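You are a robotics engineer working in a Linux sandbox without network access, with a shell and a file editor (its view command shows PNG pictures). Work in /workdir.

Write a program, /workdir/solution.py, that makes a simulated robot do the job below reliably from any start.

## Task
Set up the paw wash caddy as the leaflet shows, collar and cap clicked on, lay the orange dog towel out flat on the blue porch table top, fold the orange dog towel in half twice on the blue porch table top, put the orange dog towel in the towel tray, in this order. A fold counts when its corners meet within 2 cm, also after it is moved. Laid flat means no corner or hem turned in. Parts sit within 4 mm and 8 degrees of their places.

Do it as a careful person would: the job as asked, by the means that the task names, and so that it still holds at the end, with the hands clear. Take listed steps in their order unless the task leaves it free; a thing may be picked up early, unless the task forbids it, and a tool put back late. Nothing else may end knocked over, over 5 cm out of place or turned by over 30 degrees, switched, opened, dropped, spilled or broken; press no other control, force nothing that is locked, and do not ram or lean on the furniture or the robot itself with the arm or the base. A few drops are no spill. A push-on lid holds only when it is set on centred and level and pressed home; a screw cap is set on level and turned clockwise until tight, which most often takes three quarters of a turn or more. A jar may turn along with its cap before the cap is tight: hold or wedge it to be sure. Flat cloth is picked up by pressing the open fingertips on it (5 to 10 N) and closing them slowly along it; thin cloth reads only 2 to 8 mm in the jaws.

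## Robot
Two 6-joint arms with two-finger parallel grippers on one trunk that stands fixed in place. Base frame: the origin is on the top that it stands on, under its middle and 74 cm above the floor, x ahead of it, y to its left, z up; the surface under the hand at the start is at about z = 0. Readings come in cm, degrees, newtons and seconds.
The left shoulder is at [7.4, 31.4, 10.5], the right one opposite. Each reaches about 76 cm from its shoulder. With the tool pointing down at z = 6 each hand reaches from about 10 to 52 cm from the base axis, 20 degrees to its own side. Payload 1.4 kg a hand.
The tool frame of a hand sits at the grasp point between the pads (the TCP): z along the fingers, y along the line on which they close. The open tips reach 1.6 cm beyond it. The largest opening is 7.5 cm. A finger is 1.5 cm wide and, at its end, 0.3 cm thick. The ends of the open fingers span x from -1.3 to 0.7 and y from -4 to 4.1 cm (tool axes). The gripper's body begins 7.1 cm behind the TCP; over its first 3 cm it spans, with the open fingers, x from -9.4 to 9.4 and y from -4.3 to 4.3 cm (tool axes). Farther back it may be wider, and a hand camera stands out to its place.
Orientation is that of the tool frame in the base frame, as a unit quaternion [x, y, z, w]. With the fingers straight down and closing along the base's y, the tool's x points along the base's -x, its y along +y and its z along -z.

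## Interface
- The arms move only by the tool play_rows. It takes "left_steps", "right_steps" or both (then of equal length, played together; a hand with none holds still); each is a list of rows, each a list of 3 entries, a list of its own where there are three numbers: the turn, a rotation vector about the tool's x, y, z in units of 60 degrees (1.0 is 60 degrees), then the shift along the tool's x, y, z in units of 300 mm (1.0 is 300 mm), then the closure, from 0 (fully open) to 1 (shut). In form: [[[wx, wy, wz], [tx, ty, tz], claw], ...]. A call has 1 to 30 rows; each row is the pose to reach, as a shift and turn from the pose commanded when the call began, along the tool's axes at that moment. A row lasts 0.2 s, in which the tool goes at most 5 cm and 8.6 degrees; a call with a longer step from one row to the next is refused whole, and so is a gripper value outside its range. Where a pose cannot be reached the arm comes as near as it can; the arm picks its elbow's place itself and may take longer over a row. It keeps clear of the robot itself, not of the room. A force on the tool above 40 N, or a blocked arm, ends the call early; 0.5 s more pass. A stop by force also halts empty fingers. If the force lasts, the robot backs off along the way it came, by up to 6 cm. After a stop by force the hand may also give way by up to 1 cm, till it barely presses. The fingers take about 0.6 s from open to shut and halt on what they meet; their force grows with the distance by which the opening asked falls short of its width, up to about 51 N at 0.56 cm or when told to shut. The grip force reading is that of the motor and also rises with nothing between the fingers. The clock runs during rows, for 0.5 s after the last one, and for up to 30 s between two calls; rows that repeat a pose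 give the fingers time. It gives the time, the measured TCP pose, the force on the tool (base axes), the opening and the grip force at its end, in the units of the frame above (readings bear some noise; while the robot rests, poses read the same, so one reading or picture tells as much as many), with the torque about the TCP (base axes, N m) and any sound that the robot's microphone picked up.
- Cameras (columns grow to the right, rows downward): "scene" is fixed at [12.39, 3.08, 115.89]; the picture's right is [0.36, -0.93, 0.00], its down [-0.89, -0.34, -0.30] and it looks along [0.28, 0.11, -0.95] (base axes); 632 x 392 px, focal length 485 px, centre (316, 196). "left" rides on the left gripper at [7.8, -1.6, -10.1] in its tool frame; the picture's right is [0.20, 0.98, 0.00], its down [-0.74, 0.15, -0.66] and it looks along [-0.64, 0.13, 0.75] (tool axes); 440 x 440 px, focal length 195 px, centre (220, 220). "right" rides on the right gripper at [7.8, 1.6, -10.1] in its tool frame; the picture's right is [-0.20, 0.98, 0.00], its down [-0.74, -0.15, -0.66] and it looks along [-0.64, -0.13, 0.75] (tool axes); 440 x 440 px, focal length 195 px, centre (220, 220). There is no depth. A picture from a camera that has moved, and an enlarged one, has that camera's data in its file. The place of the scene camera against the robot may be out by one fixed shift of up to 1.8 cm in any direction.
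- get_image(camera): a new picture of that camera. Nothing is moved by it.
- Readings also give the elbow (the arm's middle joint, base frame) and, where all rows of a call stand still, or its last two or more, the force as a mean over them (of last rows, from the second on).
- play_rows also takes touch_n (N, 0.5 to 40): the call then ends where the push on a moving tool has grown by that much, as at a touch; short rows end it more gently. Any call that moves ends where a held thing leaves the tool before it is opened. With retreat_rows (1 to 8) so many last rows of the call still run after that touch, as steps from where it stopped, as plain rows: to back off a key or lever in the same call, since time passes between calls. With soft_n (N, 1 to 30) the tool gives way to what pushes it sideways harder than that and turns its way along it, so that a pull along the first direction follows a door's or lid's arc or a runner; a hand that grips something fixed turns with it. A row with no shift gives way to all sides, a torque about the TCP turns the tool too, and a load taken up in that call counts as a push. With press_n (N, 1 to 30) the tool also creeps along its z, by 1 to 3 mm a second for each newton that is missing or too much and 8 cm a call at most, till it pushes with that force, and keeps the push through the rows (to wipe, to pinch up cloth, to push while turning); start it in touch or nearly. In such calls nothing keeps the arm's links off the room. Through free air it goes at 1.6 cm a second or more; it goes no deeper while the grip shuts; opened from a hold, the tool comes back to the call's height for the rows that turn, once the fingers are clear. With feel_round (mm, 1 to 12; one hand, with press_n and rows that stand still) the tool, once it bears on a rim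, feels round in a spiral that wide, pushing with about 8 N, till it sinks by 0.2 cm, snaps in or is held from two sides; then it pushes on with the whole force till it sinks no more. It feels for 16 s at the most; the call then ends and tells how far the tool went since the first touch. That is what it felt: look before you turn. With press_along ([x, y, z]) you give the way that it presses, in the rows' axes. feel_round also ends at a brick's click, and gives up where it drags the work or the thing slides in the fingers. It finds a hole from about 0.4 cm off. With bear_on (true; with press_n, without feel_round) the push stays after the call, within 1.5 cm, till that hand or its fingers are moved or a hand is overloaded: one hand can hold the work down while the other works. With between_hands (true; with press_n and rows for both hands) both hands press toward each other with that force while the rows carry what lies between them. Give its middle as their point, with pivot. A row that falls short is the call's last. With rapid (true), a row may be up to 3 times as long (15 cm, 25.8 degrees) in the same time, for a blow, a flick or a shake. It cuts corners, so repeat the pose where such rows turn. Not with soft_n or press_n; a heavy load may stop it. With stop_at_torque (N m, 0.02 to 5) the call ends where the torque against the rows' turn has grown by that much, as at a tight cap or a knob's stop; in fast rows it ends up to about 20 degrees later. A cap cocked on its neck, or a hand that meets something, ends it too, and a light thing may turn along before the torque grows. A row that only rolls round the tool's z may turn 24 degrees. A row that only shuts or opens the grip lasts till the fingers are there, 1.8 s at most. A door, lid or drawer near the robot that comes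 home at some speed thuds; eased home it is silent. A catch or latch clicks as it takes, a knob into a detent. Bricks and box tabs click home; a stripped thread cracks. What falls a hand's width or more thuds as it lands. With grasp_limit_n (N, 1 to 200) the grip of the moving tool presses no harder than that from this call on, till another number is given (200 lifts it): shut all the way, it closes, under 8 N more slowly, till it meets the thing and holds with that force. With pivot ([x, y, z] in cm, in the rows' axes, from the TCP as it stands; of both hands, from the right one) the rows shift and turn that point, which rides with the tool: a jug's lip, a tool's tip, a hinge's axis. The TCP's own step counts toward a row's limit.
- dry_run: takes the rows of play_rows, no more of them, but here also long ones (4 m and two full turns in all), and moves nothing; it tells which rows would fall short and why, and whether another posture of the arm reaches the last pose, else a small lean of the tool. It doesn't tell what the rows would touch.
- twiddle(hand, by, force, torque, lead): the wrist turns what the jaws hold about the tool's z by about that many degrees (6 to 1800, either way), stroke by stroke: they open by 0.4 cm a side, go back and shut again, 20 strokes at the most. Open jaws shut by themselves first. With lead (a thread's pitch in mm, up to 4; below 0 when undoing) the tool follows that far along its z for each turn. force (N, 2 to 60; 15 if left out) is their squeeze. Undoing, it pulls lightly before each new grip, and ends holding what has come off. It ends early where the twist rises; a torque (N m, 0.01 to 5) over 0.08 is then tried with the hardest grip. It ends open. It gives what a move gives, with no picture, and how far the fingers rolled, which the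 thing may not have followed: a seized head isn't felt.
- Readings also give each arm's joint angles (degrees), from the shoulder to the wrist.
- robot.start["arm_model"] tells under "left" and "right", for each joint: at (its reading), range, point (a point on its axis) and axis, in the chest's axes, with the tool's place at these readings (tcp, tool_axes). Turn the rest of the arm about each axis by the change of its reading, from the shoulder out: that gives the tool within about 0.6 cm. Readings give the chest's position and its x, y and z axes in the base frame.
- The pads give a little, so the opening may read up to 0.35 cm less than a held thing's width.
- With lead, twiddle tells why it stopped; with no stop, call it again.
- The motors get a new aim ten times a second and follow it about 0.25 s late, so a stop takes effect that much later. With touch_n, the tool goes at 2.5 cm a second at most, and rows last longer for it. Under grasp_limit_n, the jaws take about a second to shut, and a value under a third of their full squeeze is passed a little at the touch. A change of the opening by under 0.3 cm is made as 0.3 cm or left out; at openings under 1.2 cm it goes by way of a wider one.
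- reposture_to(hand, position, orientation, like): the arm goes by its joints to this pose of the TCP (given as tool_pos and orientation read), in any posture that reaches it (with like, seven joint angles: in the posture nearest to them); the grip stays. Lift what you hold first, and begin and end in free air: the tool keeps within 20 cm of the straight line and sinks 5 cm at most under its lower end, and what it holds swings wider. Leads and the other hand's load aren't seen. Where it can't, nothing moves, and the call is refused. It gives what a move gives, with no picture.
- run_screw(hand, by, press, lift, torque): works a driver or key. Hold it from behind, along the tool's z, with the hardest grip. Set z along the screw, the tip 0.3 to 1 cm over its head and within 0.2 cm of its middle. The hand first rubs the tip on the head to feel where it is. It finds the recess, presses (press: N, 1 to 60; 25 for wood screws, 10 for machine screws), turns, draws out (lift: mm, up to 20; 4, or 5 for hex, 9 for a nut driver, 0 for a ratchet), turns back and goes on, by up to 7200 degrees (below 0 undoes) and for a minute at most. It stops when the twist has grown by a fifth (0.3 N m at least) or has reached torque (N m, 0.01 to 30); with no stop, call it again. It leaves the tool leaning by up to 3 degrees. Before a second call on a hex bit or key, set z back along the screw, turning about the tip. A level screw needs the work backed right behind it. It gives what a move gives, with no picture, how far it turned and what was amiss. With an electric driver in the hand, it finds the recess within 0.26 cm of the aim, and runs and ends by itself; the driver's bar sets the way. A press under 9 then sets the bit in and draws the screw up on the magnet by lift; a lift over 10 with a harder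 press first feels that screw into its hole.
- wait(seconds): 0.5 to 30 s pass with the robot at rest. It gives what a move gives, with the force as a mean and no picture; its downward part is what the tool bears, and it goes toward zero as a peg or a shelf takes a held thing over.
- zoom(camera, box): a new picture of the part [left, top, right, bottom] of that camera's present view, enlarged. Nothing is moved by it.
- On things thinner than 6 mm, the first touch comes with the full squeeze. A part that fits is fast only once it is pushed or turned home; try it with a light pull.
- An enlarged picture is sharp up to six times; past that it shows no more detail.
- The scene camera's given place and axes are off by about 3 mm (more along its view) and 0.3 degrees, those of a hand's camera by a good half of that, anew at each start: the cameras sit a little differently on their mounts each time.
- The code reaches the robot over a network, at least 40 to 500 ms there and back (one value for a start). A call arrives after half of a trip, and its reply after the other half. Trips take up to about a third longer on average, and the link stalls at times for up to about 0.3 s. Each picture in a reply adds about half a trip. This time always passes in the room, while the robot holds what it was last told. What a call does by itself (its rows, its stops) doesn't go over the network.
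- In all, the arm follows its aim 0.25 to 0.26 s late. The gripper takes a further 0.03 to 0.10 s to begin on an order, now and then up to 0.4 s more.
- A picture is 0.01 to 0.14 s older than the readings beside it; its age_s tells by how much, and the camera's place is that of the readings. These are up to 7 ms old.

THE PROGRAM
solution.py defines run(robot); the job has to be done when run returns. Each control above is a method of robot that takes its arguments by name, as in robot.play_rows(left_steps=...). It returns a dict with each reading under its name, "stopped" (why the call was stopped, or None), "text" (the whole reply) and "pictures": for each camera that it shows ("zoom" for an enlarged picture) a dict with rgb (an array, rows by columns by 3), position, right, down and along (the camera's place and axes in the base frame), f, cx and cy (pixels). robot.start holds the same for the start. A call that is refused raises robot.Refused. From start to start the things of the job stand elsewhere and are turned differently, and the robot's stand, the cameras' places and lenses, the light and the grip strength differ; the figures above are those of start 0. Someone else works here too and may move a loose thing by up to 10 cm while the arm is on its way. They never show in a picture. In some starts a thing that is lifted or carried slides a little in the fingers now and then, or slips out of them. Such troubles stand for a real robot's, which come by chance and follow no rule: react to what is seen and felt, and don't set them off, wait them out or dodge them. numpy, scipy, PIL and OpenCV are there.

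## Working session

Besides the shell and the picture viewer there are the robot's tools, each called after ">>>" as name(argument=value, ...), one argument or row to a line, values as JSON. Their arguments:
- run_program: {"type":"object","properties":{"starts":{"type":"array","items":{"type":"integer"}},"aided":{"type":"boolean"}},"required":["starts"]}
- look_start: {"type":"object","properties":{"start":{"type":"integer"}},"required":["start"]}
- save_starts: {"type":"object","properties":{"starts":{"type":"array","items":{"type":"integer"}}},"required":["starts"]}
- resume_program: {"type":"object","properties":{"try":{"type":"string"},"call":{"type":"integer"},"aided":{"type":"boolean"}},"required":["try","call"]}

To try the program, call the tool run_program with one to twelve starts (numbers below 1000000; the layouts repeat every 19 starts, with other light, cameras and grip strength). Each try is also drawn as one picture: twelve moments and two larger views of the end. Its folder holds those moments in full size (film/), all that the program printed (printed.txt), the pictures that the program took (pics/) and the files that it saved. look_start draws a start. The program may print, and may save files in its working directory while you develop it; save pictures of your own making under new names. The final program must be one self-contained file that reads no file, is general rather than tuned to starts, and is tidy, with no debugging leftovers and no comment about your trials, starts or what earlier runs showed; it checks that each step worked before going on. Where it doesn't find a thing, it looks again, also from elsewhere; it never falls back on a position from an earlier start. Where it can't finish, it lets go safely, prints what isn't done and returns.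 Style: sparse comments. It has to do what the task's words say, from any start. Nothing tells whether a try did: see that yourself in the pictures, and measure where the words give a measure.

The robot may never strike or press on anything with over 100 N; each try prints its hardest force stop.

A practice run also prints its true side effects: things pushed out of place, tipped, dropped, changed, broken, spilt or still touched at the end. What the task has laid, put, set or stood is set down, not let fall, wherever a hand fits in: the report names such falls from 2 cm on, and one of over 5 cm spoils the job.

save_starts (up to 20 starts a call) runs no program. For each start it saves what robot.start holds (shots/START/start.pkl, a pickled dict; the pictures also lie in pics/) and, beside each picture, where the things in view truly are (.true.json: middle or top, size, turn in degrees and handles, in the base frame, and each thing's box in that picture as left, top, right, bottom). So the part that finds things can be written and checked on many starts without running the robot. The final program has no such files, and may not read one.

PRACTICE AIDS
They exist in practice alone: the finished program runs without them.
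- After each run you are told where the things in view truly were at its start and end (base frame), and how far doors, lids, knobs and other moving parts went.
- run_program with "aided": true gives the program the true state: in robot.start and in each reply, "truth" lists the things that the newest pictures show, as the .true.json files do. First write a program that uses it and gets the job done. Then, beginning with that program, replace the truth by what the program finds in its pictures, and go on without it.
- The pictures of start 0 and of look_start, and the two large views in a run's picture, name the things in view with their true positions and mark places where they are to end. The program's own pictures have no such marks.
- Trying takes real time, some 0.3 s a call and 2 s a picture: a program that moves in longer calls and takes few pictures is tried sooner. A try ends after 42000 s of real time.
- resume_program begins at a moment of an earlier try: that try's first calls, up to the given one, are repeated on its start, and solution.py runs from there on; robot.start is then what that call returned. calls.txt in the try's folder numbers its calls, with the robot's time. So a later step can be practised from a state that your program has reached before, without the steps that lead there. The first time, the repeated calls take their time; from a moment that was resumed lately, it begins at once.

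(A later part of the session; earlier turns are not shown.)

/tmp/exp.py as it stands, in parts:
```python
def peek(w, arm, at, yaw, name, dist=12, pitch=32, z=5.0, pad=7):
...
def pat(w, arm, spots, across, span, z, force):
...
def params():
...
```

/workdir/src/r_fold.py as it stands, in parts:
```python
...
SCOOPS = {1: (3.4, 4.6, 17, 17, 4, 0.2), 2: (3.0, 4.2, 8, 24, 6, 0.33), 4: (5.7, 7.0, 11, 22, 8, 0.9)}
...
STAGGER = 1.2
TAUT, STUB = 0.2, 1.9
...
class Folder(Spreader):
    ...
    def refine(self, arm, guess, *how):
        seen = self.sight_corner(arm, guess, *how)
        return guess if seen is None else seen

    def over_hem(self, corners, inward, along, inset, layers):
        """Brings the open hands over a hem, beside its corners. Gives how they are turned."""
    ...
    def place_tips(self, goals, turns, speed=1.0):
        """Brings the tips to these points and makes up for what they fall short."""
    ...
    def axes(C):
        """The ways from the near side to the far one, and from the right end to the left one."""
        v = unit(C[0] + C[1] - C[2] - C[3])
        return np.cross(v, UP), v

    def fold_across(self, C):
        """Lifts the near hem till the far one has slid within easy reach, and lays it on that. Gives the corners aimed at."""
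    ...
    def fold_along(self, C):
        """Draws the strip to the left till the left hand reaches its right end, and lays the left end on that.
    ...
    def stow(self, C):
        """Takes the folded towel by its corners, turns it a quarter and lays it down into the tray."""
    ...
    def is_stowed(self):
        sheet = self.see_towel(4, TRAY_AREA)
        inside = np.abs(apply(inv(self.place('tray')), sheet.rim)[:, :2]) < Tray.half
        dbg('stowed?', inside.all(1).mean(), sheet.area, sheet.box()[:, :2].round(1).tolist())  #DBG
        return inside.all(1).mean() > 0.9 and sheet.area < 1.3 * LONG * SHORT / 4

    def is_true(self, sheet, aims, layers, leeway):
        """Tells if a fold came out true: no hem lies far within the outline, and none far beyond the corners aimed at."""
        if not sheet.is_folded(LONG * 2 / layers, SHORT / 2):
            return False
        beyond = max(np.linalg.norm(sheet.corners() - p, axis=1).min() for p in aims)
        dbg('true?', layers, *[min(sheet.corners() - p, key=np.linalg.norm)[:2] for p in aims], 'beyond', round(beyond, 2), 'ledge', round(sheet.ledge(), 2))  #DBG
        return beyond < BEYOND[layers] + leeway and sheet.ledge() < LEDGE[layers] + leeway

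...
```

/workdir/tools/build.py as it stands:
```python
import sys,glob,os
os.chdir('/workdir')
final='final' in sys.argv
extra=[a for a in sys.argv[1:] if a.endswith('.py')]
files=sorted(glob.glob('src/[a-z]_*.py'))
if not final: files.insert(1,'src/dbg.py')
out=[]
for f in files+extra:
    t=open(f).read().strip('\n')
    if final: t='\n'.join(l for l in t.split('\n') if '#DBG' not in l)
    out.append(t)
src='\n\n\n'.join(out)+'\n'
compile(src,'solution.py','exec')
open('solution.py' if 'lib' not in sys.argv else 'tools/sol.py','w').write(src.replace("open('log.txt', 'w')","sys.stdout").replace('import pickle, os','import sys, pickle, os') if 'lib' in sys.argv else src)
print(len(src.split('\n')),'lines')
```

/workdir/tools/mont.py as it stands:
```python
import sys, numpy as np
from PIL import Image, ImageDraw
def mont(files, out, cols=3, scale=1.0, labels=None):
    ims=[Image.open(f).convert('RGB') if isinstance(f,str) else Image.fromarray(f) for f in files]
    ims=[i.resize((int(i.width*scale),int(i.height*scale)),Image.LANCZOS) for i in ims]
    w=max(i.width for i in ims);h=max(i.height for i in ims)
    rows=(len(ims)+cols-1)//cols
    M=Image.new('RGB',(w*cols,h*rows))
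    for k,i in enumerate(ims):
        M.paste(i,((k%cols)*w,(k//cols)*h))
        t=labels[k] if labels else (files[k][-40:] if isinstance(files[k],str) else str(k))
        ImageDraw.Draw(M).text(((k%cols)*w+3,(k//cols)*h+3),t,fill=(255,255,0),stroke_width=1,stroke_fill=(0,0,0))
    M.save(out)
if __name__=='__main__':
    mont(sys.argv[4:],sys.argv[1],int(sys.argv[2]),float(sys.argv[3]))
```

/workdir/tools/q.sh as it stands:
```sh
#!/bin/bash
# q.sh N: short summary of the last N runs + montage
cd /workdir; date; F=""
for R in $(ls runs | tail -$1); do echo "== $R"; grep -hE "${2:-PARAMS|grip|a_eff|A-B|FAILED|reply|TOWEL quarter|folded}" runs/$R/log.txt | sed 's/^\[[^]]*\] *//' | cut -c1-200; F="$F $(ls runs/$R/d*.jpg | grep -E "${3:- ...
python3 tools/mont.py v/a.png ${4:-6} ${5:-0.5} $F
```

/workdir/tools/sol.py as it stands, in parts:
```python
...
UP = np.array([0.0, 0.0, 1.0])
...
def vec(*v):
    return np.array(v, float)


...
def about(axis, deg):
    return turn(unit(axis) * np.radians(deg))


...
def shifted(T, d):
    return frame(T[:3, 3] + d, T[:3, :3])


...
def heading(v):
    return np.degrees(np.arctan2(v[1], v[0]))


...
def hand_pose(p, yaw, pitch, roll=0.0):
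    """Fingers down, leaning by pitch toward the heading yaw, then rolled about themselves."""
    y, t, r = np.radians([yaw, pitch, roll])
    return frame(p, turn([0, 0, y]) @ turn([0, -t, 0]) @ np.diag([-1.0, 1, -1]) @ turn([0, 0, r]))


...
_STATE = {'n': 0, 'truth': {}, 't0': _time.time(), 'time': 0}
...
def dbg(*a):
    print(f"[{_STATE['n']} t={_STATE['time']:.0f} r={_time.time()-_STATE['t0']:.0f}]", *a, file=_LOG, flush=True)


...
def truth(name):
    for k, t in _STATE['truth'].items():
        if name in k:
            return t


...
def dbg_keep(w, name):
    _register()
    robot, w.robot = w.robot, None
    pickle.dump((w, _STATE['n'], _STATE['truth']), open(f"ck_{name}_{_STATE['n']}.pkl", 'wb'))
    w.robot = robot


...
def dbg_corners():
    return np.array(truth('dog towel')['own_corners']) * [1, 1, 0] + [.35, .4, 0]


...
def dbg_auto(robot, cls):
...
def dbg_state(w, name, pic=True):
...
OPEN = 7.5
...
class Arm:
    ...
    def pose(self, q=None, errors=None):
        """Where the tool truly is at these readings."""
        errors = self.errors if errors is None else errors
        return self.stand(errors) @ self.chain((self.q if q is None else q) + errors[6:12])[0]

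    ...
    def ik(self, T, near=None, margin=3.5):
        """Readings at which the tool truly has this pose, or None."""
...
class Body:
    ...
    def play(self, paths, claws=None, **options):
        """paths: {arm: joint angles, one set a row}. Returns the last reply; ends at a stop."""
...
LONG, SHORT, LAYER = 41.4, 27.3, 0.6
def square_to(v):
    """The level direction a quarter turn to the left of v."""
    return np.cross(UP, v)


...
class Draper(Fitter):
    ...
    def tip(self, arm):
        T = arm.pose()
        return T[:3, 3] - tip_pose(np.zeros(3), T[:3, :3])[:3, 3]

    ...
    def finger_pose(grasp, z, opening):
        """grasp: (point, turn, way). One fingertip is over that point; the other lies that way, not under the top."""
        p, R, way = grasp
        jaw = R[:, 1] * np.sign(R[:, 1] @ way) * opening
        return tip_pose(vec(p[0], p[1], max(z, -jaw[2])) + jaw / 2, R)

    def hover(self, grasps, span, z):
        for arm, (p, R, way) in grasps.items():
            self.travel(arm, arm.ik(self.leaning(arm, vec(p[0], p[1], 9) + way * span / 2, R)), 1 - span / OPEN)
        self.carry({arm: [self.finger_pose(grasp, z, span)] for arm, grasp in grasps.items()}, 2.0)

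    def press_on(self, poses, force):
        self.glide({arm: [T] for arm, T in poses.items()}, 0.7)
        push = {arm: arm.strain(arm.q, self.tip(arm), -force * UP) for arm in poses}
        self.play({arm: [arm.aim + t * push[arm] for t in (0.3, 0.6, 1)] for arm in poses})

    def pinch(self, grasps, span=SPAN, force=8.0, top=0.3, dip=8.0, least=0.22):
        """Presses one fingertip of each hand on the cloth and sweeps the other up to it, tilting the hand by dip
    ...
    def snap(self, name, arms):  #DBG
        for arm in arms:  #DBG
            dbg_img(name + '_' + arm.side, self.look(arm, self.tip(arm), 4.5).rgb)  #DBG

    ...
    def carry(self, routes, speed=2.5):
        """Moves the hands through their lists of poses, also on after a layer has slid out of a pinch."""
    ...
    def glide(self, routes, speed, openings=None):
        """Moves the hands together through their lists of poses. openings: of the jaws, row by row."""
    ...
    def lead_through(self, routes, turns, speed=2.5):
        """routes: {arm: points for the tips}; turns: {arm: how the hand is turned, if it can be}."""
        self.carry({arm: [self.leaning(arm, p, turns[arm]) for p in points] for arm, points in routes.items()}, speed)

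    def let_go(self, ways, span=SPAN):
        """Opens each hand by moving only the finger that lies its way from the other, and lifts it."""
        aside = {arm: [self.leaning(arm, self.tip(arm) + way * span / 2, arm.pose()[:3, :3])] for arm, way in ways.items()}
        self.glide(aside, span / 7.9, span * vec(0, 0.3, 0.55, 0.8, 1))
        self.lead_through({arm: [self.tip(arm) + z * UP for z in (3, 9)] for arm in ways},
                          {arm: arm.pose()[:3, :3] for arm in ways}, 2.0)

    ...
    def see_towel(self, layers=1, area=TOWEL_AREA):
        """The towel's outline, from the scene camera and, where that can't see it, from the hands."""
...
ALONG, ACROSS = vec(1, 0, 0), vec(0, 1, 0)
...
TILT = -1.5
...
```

View /workdir/v/a.png

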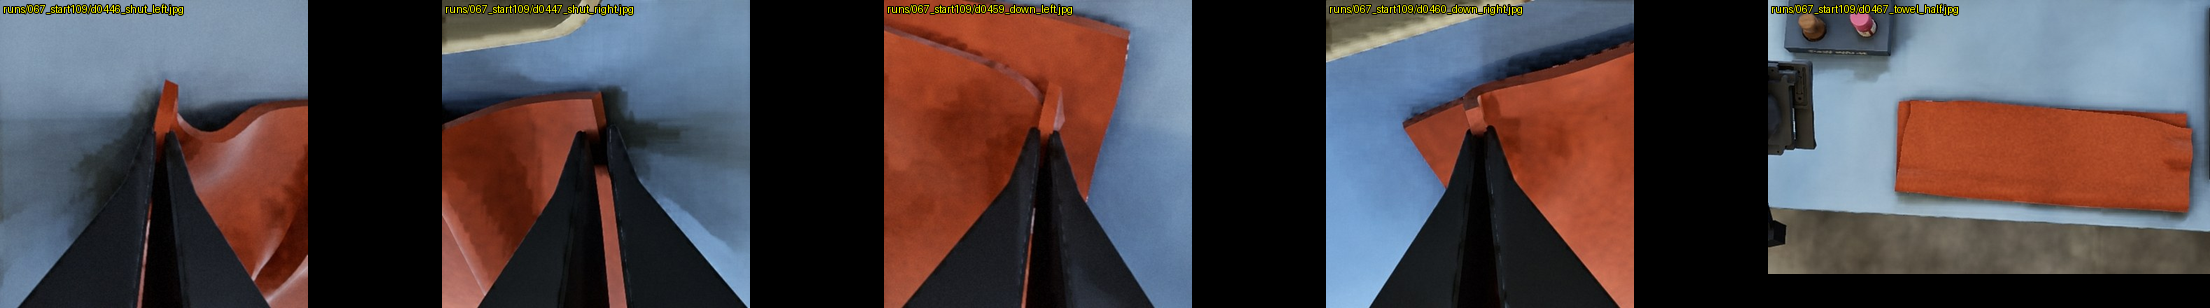

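```bash
cd /workdir && cat >> /tmp/lib.py <<'E'


def fold_pleat(self, C, P):
    left, right = self.arms
    u, v = self.axes(C)
    a, b, span, p0, p1 = P['pleat']
    along = {arm: -arm.out * v for arm in self.arms}
    corners = {left: C[0], right: C[3]}
    turns = {arm: about(square_to(-along[arm]), TILT) @ hand_pose(u, heading(u), p0)[:3, :3] for arm in self.arms}
    self.hover({arm: (c + a * u + b * along[arm], turns[arm], -along[arm]) for arm, c in corners.items()}, span, 3.5)
    for arm in self.arms:
        corners[arm] = self.refine(arm, corners[arm], u, along[arm], 1)
    grasps = {arm: (c + a * u + b * along[arm], turns[arm], -along[arm]) for arm, c in corners.items()}
    self.carry({arm: [self.finger_pose(g, 2.0, span)] for arm, g in grasps.items()}, 2.0)
    pressed = self.pinch(grasps, span)
    holds = {arm: np.array([u, along[arm]]) @ (pressed[arm] - corners[arm]) for arm in corners}
    dbg('holds', *holds.values()); self.snap('shut', corners); dbg_state(self, 'shut', False)
    half = (np.linalg.norm(C[0] - C[3]) - holds[left][1] - holds[right][1]) / 2 + TAUT
    middle = (self.tip(left) + self.tip(right)) / 2 * [1, 1, 0]
    anchor = self.home - 2 * ALONG
    stops = [middle + 3 * UP, anchor + 18.5 * UP, anchor + 14 * UP]
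    turns = {arm: hand_pose(u, heading(u), 0)[:3, :3] for arm in self.arms}
    self.lead_through({arm: [c + arm.out * half * v for c in stops] for arm in self.arms}, turns, 2.0)
    far = {arm: anchor + 16 * u + arm.out * LONG / 2 * v for arm in self.arms}

    def look(slack):
        for arm in self.arms:
            far[arm] = self.refine(arm, far[arm], -u, along[arm], 1, slack)

    def arc(arm, angle):
        radius, t = SHORT / 2 - holds[arm][0] + P.get('over', 0), np.radians(angle)
        return (far[arm] + (radius * np.cos(t) - SHORT / 2) * u + (holds[arm][1] - TAUT) * along[arm]
                + (radius * np.sin(t) + 0.8) * UP - STAGGER * v)

    look(6.0)
    self.lead_through({arm: [arc(arm, t) for t in (90, 75, 60, 45)] for arm in self.arms}, turns, 1.5)
    look(2.5)
    turns = {arm: hand_pose(u, heading(u), p1)[:3, :3] for arm in self.arms}
    self.lead_through({arm: [arc(arm, t) for t in (30, 15)] for arm in self.arms}, turns, 1.5)
    look(1.5)
    self.place_tips({arm: arc(arm, 0) + 0.3 * UP for arm in self.arms}, turns)
    self.snap('down', self.arms); dbg_state(self, 'down', False)
    self.let_go({arm: -along[arm] for arm in self.arms}, span)
    return far[left], far[right] - STAGGER * v
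E
cat > /tmp/main.py <<'E'

def run(robot):
    w=dbg_auto(robot,Folder); P=params(); at=_STATE['from']; upto=P.get('upto','tray')
    try:
        if at=='flat':
            sheet=w.see_towel(); dbg_state(w,'flat',False)
            aims=fold_pleat(w,sheet.corners(),P) if 'pleat' in P else w.fold_across(sheet.corners())
            sheet=w.see_towel(2); dbg_state(w,'half'); dbg_keep(w,'half'); w.is_true(sheet,aims,2,0)
            if upto=='half': return
        if at=='half': sheet=w.see_towel(2); dbg_state(w,'half',False)
        if at!='quarter':
            aims=w.fold_along(sheet.corners())
            sheet=w.see_towel(4); dbg_state(w,'quarter'); dbg_keep(w,'quarter'); w.is_true(sheet,aims,4,0)
        else: sheet=w.see_towel(4); dbg_state(w,'quarter',False)
        C=sheet.corners(); u,v=w.axes(C)
        if P.get('peek'):
            peek(w,w.right,C[2]-3*u,80,'side'); peek(w,w.right,C[3]+2*v,30,'side',dist=9)
        if P.get('pat'):
            pat(w,w.right,[C[2]+a*v-b*u for a,b in P['pat']],u,4.0,2.2,6)
            sheet=w.see_towel(4); dbg_state(w,'quarter_pat')
            peek(w,w.right,C[2]-3*u,80,'side')
        if upto=='quarter': return
        w.stow(sheet.corners()); w.is_stowed(); dbg_state(w,'tray')
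    except Exception:
        import traceback; dbg(traceback.format_exc())
E
cat /tmp/lib.py /tmp/main.py > /tmp/exp.py; python3 tools/build.py /tmp/exp.py; cat > /tmp/queue.txt <<'E'
upto='half',pleat=(0.8,5.0,4.0,15,-20)
upto='half',pleat=(0.4,4.2,3.4,15,-20)
E
```

```text
2774 lines
```

>>> resume_program(
  try="062_start109",
  call=431,
  aided=true,
)

```text
start 109: the program ran to its end; ended at 709 s after 16 calls; force stops 0; side effects: none; picture: runs/068_start109/film.png
truly, at the start (base frame, cm): paw washer middle [35.6, 12.6, 4.1], turned 131.0 degrees; paw soap middle [24.9, 20.2, 5.0], turned 24.0 degrees; paw balm stick middle [31.7, 34.7, 3.8], turned 56.0 degrees; mud brush middle [27.9, 42.5, 3.5], turned 9.0 degrees; bristle liner middle [31.2, 25.2, 4.5], turned -180.0 degrees; splash collar middle [38.6, 48.0, 1.4], turned 14.0 degrees; balm cap middle [36.8, 21.0, 1.1], turned -3.0 degrees; orange dog towel middle [40.8, -1.5, 2.4], its own corners [[45.6, -3.1, 0.3], [50.4, 7.3, 0.3], [44.4, 0.3, 6.7], [34.9, -17.8, 2.0]], 24% lying open; blue porch table top top [57.5, 0.0, 0.0], turned -180.0 degrees; tray top [40.0, -35.0, 0.4], turned -90.0 degrees; towel tray middle [40.0, -35.0, 1.5], turned -90.0 degrees; paw wash caddy middle [50.0, 29.5, 1.5], turned -90.0 degrees
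truly, at the end (base frame, cm): paw washer middle [53.4, 32.8, 4.6], turned 156.0 degrees; paw soap middle [54.5, 25.2, 5.5], turned 16.0 degrees; paw balm stick middle [46.2, 25.1, 4.3], turned 41.0 degrees; mud brush middle [45.6, 32.6, 4.0], turned -27.0 degrees; bristle liner middle [53.4, 32.8, 5.4], turned 176.0 degrees; splash collar middle [53.4, 32.8, 8.9], turned 29.0 degrees; balm cap middle [46.2, 25.1, 7.5], turned 7.0 degrees; orange dog towel middle [39.1, -1.6, 0.3], its own corners [[27.3, 19.5, 0.5], [53.3, 17.9, 0.3], [52.8, -21.8, 0.3], [25.7, -22.1, 0.3]], 98% lying open; blue porch table top top [57.5, 0.0, 0.0], turned -180.0 degrees; tray top [40.0, -35.0, 0.4], turned -90.0 degrees; towel tray middle [40.0, -35.0, 1.5], turned -90.0 degrees; paw wash caddy middle [50.3, 29.5, 1.5], turned -89.0 degrees; leaflet middle [72.4, 17.7, 13.3], turned -80.0 degrees
```

>>> resume_program(
  try="062_start109",
  call=431,
  aided=true,
)

```text
start 109: the program ran to its end; ended at 709 s after 16 calls; force stops 0; side effects: none; picture: runs/069_start109/film.png
truly, at the start (base frame, cm): paw washer middle [35.6, 12.6, 4.1], turned 131.0 degrees; paw soap middle [24.9, 20.2, 5.0], turned 24.0 degrees; paw balm stick middle [31.7, 34.7, 3.8], turned 56.0 degrees; mud brush middle [27.9, 42.5, 3.5], turned 9.0 degrees; bristle liner middle [31.2, 25.2, 4.5], turned -180.0 degrees; splash collar middle [38.6, 48.0, 1.4], turned 14.0 degrees; balm cap middle [36.8, 21.0, 1.1], turned -3.0 degrees; orange dog towel middle [40.8, -1.5, 2.4], its own corners [[45.6, -3.1, 0.3], [50.4, 7.3, 0.3], [44.4, 0.3, 6.7], [34.9, -17.8, 2.0]], 24% lying open; blue porch table top top [57.5, 0.0, 0.0], turned -180.0 degrees; tray top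 [40.0, -35.0, 0.4], turned -90.0 degrees; towel tray middle [40.0, -35.0, 1.5], turned -90.0 degrees; paw wash caddy middle [50.0, 29.5, 1.5], turned -90.0 degrees
truly, at the end (base frame, cm): paw washer middle [53.4, 32.8, 4.6], turned 156.0 degrees; paw soap middle [54.5, 25.2, 5.5], turned 16.0 degrees; paw balm stick middle [46.2, 25.1, 4.3], turned 41.0 degrees; mud brush middle [45.6, 32.6, 4.0], turned -27.0 degrees; bristle liner middle [53.4, 32.8, 5.4], turned 176.0 degrees; splash collar middle [53.4, 32.8, 8.9], turned 29.0 degrees; balm cap middle [46.2, 25.1, 7.5], turned 7.0 degrees; orange dog towel middle [39.1, -1.6, 0.3], its own corners [[27.3, 19.4, 0.6], [53.4, 17.9, 0.3], [52.8, -21.9, 0.3], [25.5, -21.9, 0.3]], 98% lying open; blue porch table top top [57.5, 0.0, 0.0], turned -180.0 degrees; tray top [40.0, -35.0, 0.4], turned -90.0 degrees; towel tray middle [40.0, -35.0, 1.5], turned -90.0 degrees; paw wash caddy middle [50.3, 29.5, 1.5], turned -89.0 degrees; leaflet middle [72.4, 17.7, 13.3], turned -80.0 degrees
```

```bash
cd /workdir; tools/q.sh 2 "PARAMS|pressed|shut|grip|holds|placed|a_eff|A-B|FAILED|reply|TOWEL|folded|pat|Error|Failed|peek|true" "shut|down|towel_half" 5 0.7
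```

```text
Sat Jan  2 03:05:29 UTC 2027
== 068_start109
PARAMS {'upto': 'half', 'pleat': (0.8, 5.0, 4.0, 15, -20)}
TOWEL flat [[27.2, 19.4, 0.5], [53.2, 17.9, 0.3], [52.8, -21.8, 0.3], [25.5, -22.1, 0.3]] top 1.3
pressed [-0.33  0.21  0.44 16.2 ] [-0.22 -0.09  0.28 14.6 ]
shut [-0.2   0.38  0.39  0.   44.1 ] [-0.19 -0.91  0.19  0.53 10.9 ]
grip 0.0 0.0
    pressed = self.pinch(grasps, span)
    raise Failed('the fingers missed the towel')
<run_path>.Failed: the fingers missed the towel
== 069_start109
PARAMS {'upto': 'half', 'pleat': (0.4, 4.2, 3.4, 15, -20)}
TOWEL flat [[27.2, 19.4, 0.5], [53.2, 17.9, 0.3], [52.8, -21.8, 0.3], [25.5, -22.1, 0.3]] top 1.3
pressed [-0.16  0.15  0.35 15.2 ] [-0.25 -0.17  0.15 12.2 ]
shut [-0.05  0.56  0.32  0.    6.3 ] [-0.16 -0.78  0.14  0.25 27.3 ]
grip 0.0 0.25
    pressed = self.pinch(grasps, span)
    raise Failed('the fingers missed the towel')
<run_path>.Failed: the fingers missed the towelTraceback (most recent call last):
  File "/workdir/tools/mont.py", line 15, in <module>
    mont(sys.argv[4:],sys.argv[1],int(sys.argv[2]),float(sys.argv[3]))
    ~~~~^^^^^^^^^^^^^^^^^^^^^^^^^^^^^^^^^^^^^^^^^^^^^^^^^^^^^^^^^^^^^^
  File "/workdir/tools/mont.py", line 6, in mont
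    w=max(i.width for i in ims);h=max(i.height for i in ims)
ValueError: max() iterable argument is empty
```

View /workdir/v/a.png

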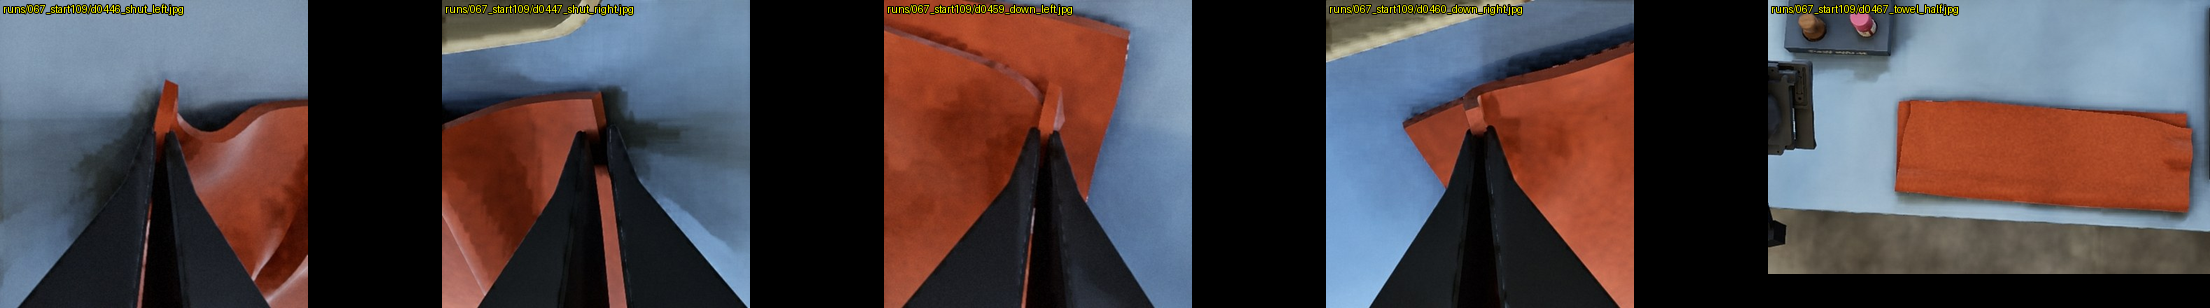

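```bash
cd /workdir; cat > /tmp/queue.txt <<'E'
upto='half',pleat=(1.4,5.2,4.2,0,-25)
E
```

```text
(no output)
```

>>> resume_program(
  try="062_start109",
  call=431,
  aided=true,
)

```text
start 109: the program ran to its end; ended at 709 s after 16 calls; force stops 0; side effects: none; picture: runs/070_start109/film.png
truly, at the start (base frame, cm): paw washer middle [35.6, 12.6, 4.1], turned 131.0 degrees; paw soap middle [24.9, 20.2, 5.0], turned 24.0 degrees; paw balm stick middle [31.7, 34.7, 3.8], turned 56.0 degrees; mud brush middle [27.9, 42.5, 3.5], turned 9.0 degrees; bristle liner middle [31.2, 25.2, 4.5], turned -180.0 degrees; splash collar middle [38.6, 48.0, 1.4], turned 14.0 degrees; balm cap middle [36.8, 21.0, 1.1], turned -3.0 degrees; orange dog towel middle [40.8, -1.5, 2.4], its own corners [[45.6, -3.1, 0.3], [50.4, 7.3, 0.3], [44.4, 0.3, 6.7], [34.9, -17.8, 2.0]], 24% lying open; blue porch table top top [57.5, 0.0, 0.0], turned -180.0 degrees; tray top [40.0, -35.0, 0.4], turned -90.0 degrees; towel tray middle [40.0, -35.0, 1.5], turned -90.0 degrees; paw wash caddy middle [50.0, 29.5, 1.5], turned -90.0 degrees
truly, at the end (base frame, cm): paw washer middle [53.4, 32.8, 4.6], turned 156.0 degrees; paw soap middle [54.5, 25.2, 5.5], turned 16.0 degrees; paw balm stick middle [46.2, 25.1, 4.3], turned 41.0 degrees; mud brush middle [45.6, 32.6, 4.0], turned -27.0 degrees; bristle liner middle [53.4, 32.8, 5.4], turned 176.0 degrees; splash collar middle [53.4, 32.8, 8.9], turned 29.0 degrees; balm cap middle [46.2, 25.1, 7.5], turned 7.0 degrees; orange dog towel middle [39.0, -1.6, 0.3], its own corners [[26.8, 19.5, 0.5], [53.6, 18.0, 0.3], [51.8, -22.5, 0.3], [24.9, -22.2, 0.4]], 97% lying open; blue porch table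 top top [57.5, 0.0, 0.0], turned -180.0 degrees; towel tray middle [40.0, -35.0, 1.5], turned -90.0 degrees; paw wash caddy middle [50.3, 29.5, 1.5], turned -89.0 degrees; leaflet middle [72.4, 17.7, 13.3], turned -80.0 degrees
```

```bash
cd /workdir; tools/q.sh 1 "PARAMS|pressed|shut|grip|holds|placed|a_eff|A-B|FAILED|reply|TOWEL|folded|pat|Error|Failed|peek|true" "shut|down|towel_half" 5 0.7
```

```text
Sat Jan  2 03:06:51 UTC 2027
== 070_start109
PARAMS {'upto': 'half', 'pleat': (1.4, 5.2, 4.2, 0, -25)}
TOWEL flat [[27.2, 19.4, 0.5], [53.2, 17.9, 0.3], [52.8, -21.8, 0.3], [25.5, -22.1, 0.3]] top 1.3
pressed [-0.29  0.05  0.38 17.1 ] [-0.27 -0.16  0.34 13.9 ]
shut [-0.38  1.02  0.44  0.   43.8 ] [-0.39 -1.03  0.36  0.6  11.  ]
grip 0.0 0.57
    pressed = self.pinch(grasps, span)
    raise Failed('the fingers missed the towel')
<run_path>.Failed: the fingers missed the towelTraceback (most recent call last):
  File "/workdir/tools/mont.py", line 15, in <module>
    mont(sys.argv[4:],sys.argv[1],int(sys.argv[2]),float(sys.argv[3]))
    ~~~~^^^^^^^^^^^^^^^^^^^^^^^^^^^^^^^^^^^^^^^^^^^^^^^^^^^^^^^^^^^^^^
  File "/workdir/tools/mont.py", line 6, in mont
    w=max(i.width for i in ims);h=max(i.height for i in ims)
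ValueError: max() iterable argument is empty
```

View /workdir/v/a.png

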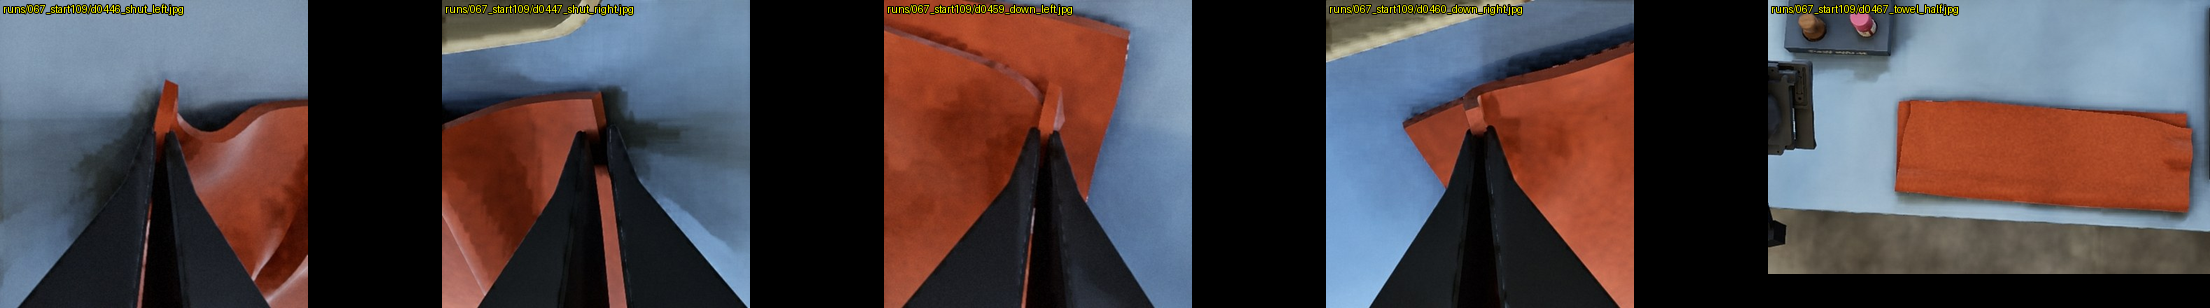

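```bash
cd /workdir; python3 tools/mont.py v/a.png 3 1.5 runs/065_start109/d0447_shut_left.jpg runs/065_start109/d0448_shut_right.jpg runs/065_start109/d0487_down_left.jpg runs/065_start109/d0496_side.jpg runs/065_start109/d0500_side.jpg runs/067_start109/d0446_shut_left.jpg
```

```text
(no output)
```

View /workdir/v/a.png

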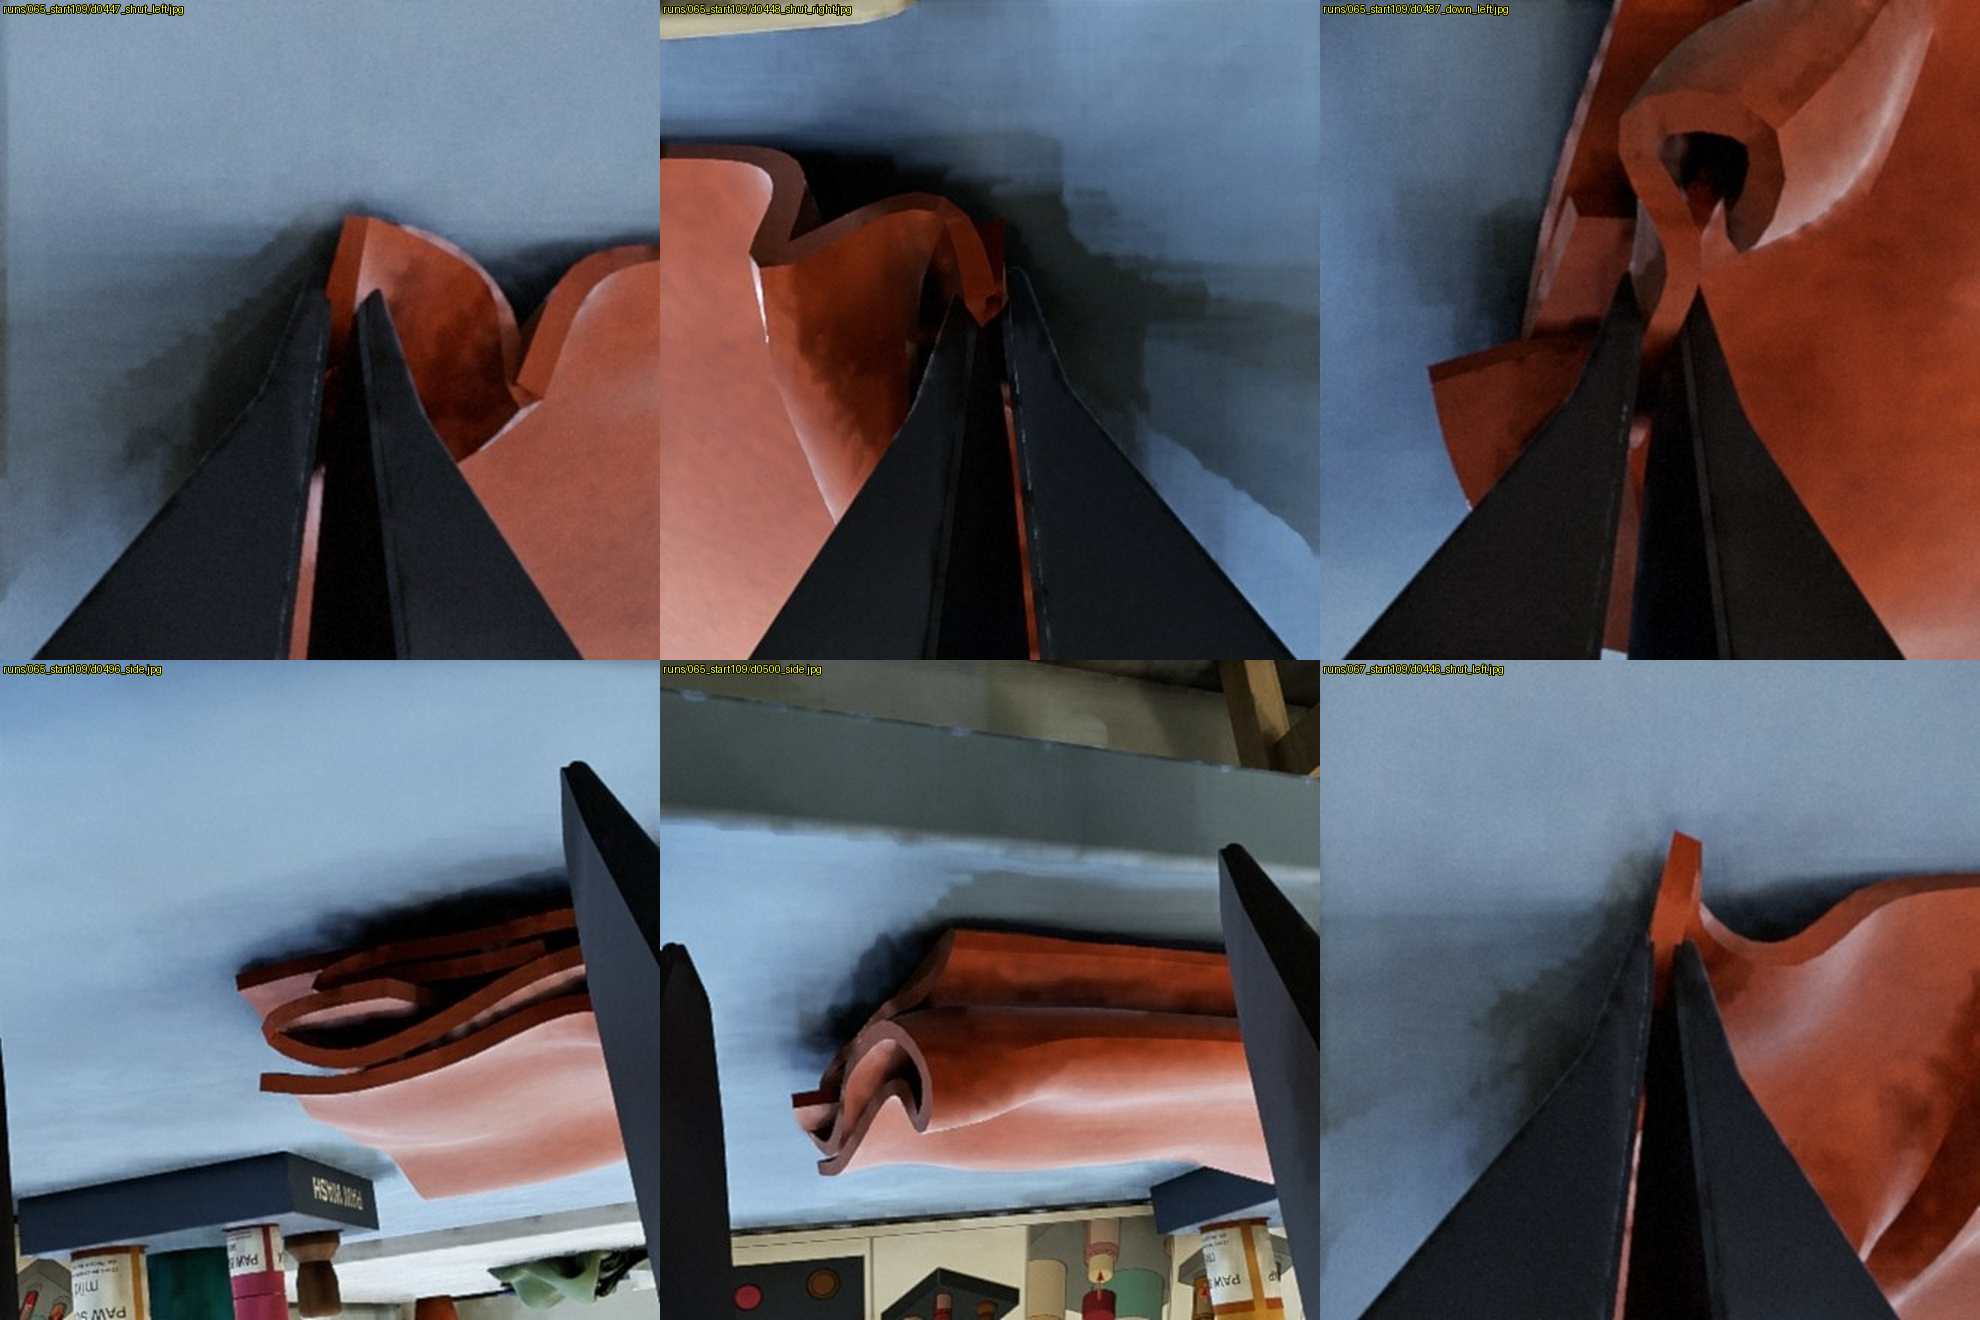

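```bash
cd /workdir && cat >> /tmp/lib.py <<'E'


def scoop_lab(self, C, P):
    left, right = self.arms
    u, v = self.axes(C)
    depth, span, t0, t1, force, inset = P['lab']
    SCOOPS[1] = (depth, span, t0, t1, force, 0)
    along = {arm: -arm.out * v for arm in self.arms}
    corners = {left: C[0], right: C[3]}
    turns = self.over_hem(corners, u, along, inset, 1)
    T = dbg_corners(); T = {left: T[np.linalg.norm(T - C[0], axis=1).argmin()], right: T[np.linalg.norm(T - C[3], axis=1).argmin()]}
    for arm in self.arms:
        corners[arm] = self.refine(arm, corners[arm], u, along[arm], 1)
    dbg('LAB est-true', *[(corners[a] - T[a])[:2] for a in self.arms])
    grasps = {arm: (c + depth * u + inset * along[arm], turns[arm], -u) for arm, c in corners.items()}
    self.carry({arm: [self.finger_pose(g, 2.0, span)] for arm, g in grasps.items()}, 2.0)
    top = 0.3
    self.press_on({arm: self.finger_pose(g, top - 0.1, span) for arm, g in grasps.items()}, force)
    steps, sweep = np.linspace(0, 1, 7), {}
    for arm, (p, R, way) in grasps.items():
        q = [arm.ik(self.finger_pose((p, about(square_to(way), (t1 - t0) * t) @ R, way), top, max(span * (1 - t), 0.5)), arm.q, -3) for t in steps]
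        sweep[arm] = [arm.aim + x - q[0] for x in q]
    for k, t in enumerate(steps):
        if k:
            self.play({a: [(s[k - 1] + s[k]) / 2, s[k]] for a, s in sweep.items()}, {a: 1 - span * (1 - vec(t - 1 / 12, t)) / OPEN for a in grasps})
        self.snap('lab', self.arms)
        now = np.array(truth('dog towel')['own_corners']); out = []
        for a in self.arms:
            R = a.pose()[:3, :3]; jaw = R[:, 1] * np.sign(R[:, 1] @ u) * a.opening / 2
            c = now[np.linalg.norm(now - T[a], axis=1).argmin()] + [.35, .4, 0] - T[a]
            out += [np.r_[(self.tip(a) - jaw - corners[a])[[0, 2]], (self.tip(a) + jaw - corners[a])[[0, 2]]].round(2), c[[0, 2]].round(1), a.opening]
        dbg('LAB', *out)
    self.play({arm: [arm.q + t * (arm.aim - arm.q) for t in (0.5, 0, 0)] for arm in grasps}, {arm: 1 for arm in grasps})
    dbg('LAB grip', *[a.opening for a in grasps])
    self.glide({a: [shifted(a.pose(), 7 * UP)] for a in grasps}, 2.0)
    self.snap('lab', self.arms)
    now = np.array(truth('dog towel')['own_corners']) + [.35, .4, 0]
    dbg('LAB up', *[(now[np.linalg.norm(now - self.tip(a), axis=1).argmin()] - self.tip(a), a.opening) for a in self.arms])
E
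sed -i "s/            aims=fold_pleat/            if 'lab' in P: return scoop_lab(w,sheet.corners(),P)\n            aims=fold_pleat/" /tmp/main.py
cat /tmp/lib.py /tmp/main.py > /tmp/exp.py; python3 tools/build.py /tmp/exp.py; cat > /tmp/queue.txt <<'E'
lab=(2.6,3.8,7,7,5,1.2)
lab=(3.2,4.4,6,6,5,3.4)
E
cat > tools/lab.sh <<'E'
#!/bin/bash
cd /workdir; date; F=""
for R in $(ls runs | tail -$1); do echo "== $R"; grep -hE "PARAMS|LAB|Error|Failed" runs/$R/log.txt | sed -E 's/^\[[^]]*\] *//; s/  +/ /g; s/array//g' | cut -c1-200; F="$F $(ls runs/$R/d*lab_left.jpg) $(ls runs/$R/d*lab_right.jpg)"; done
python3 tools/mont.py v/a.png 8 0.55 $F
E
chmod +x tools/lab.sh
```

```text
2813 lines
```

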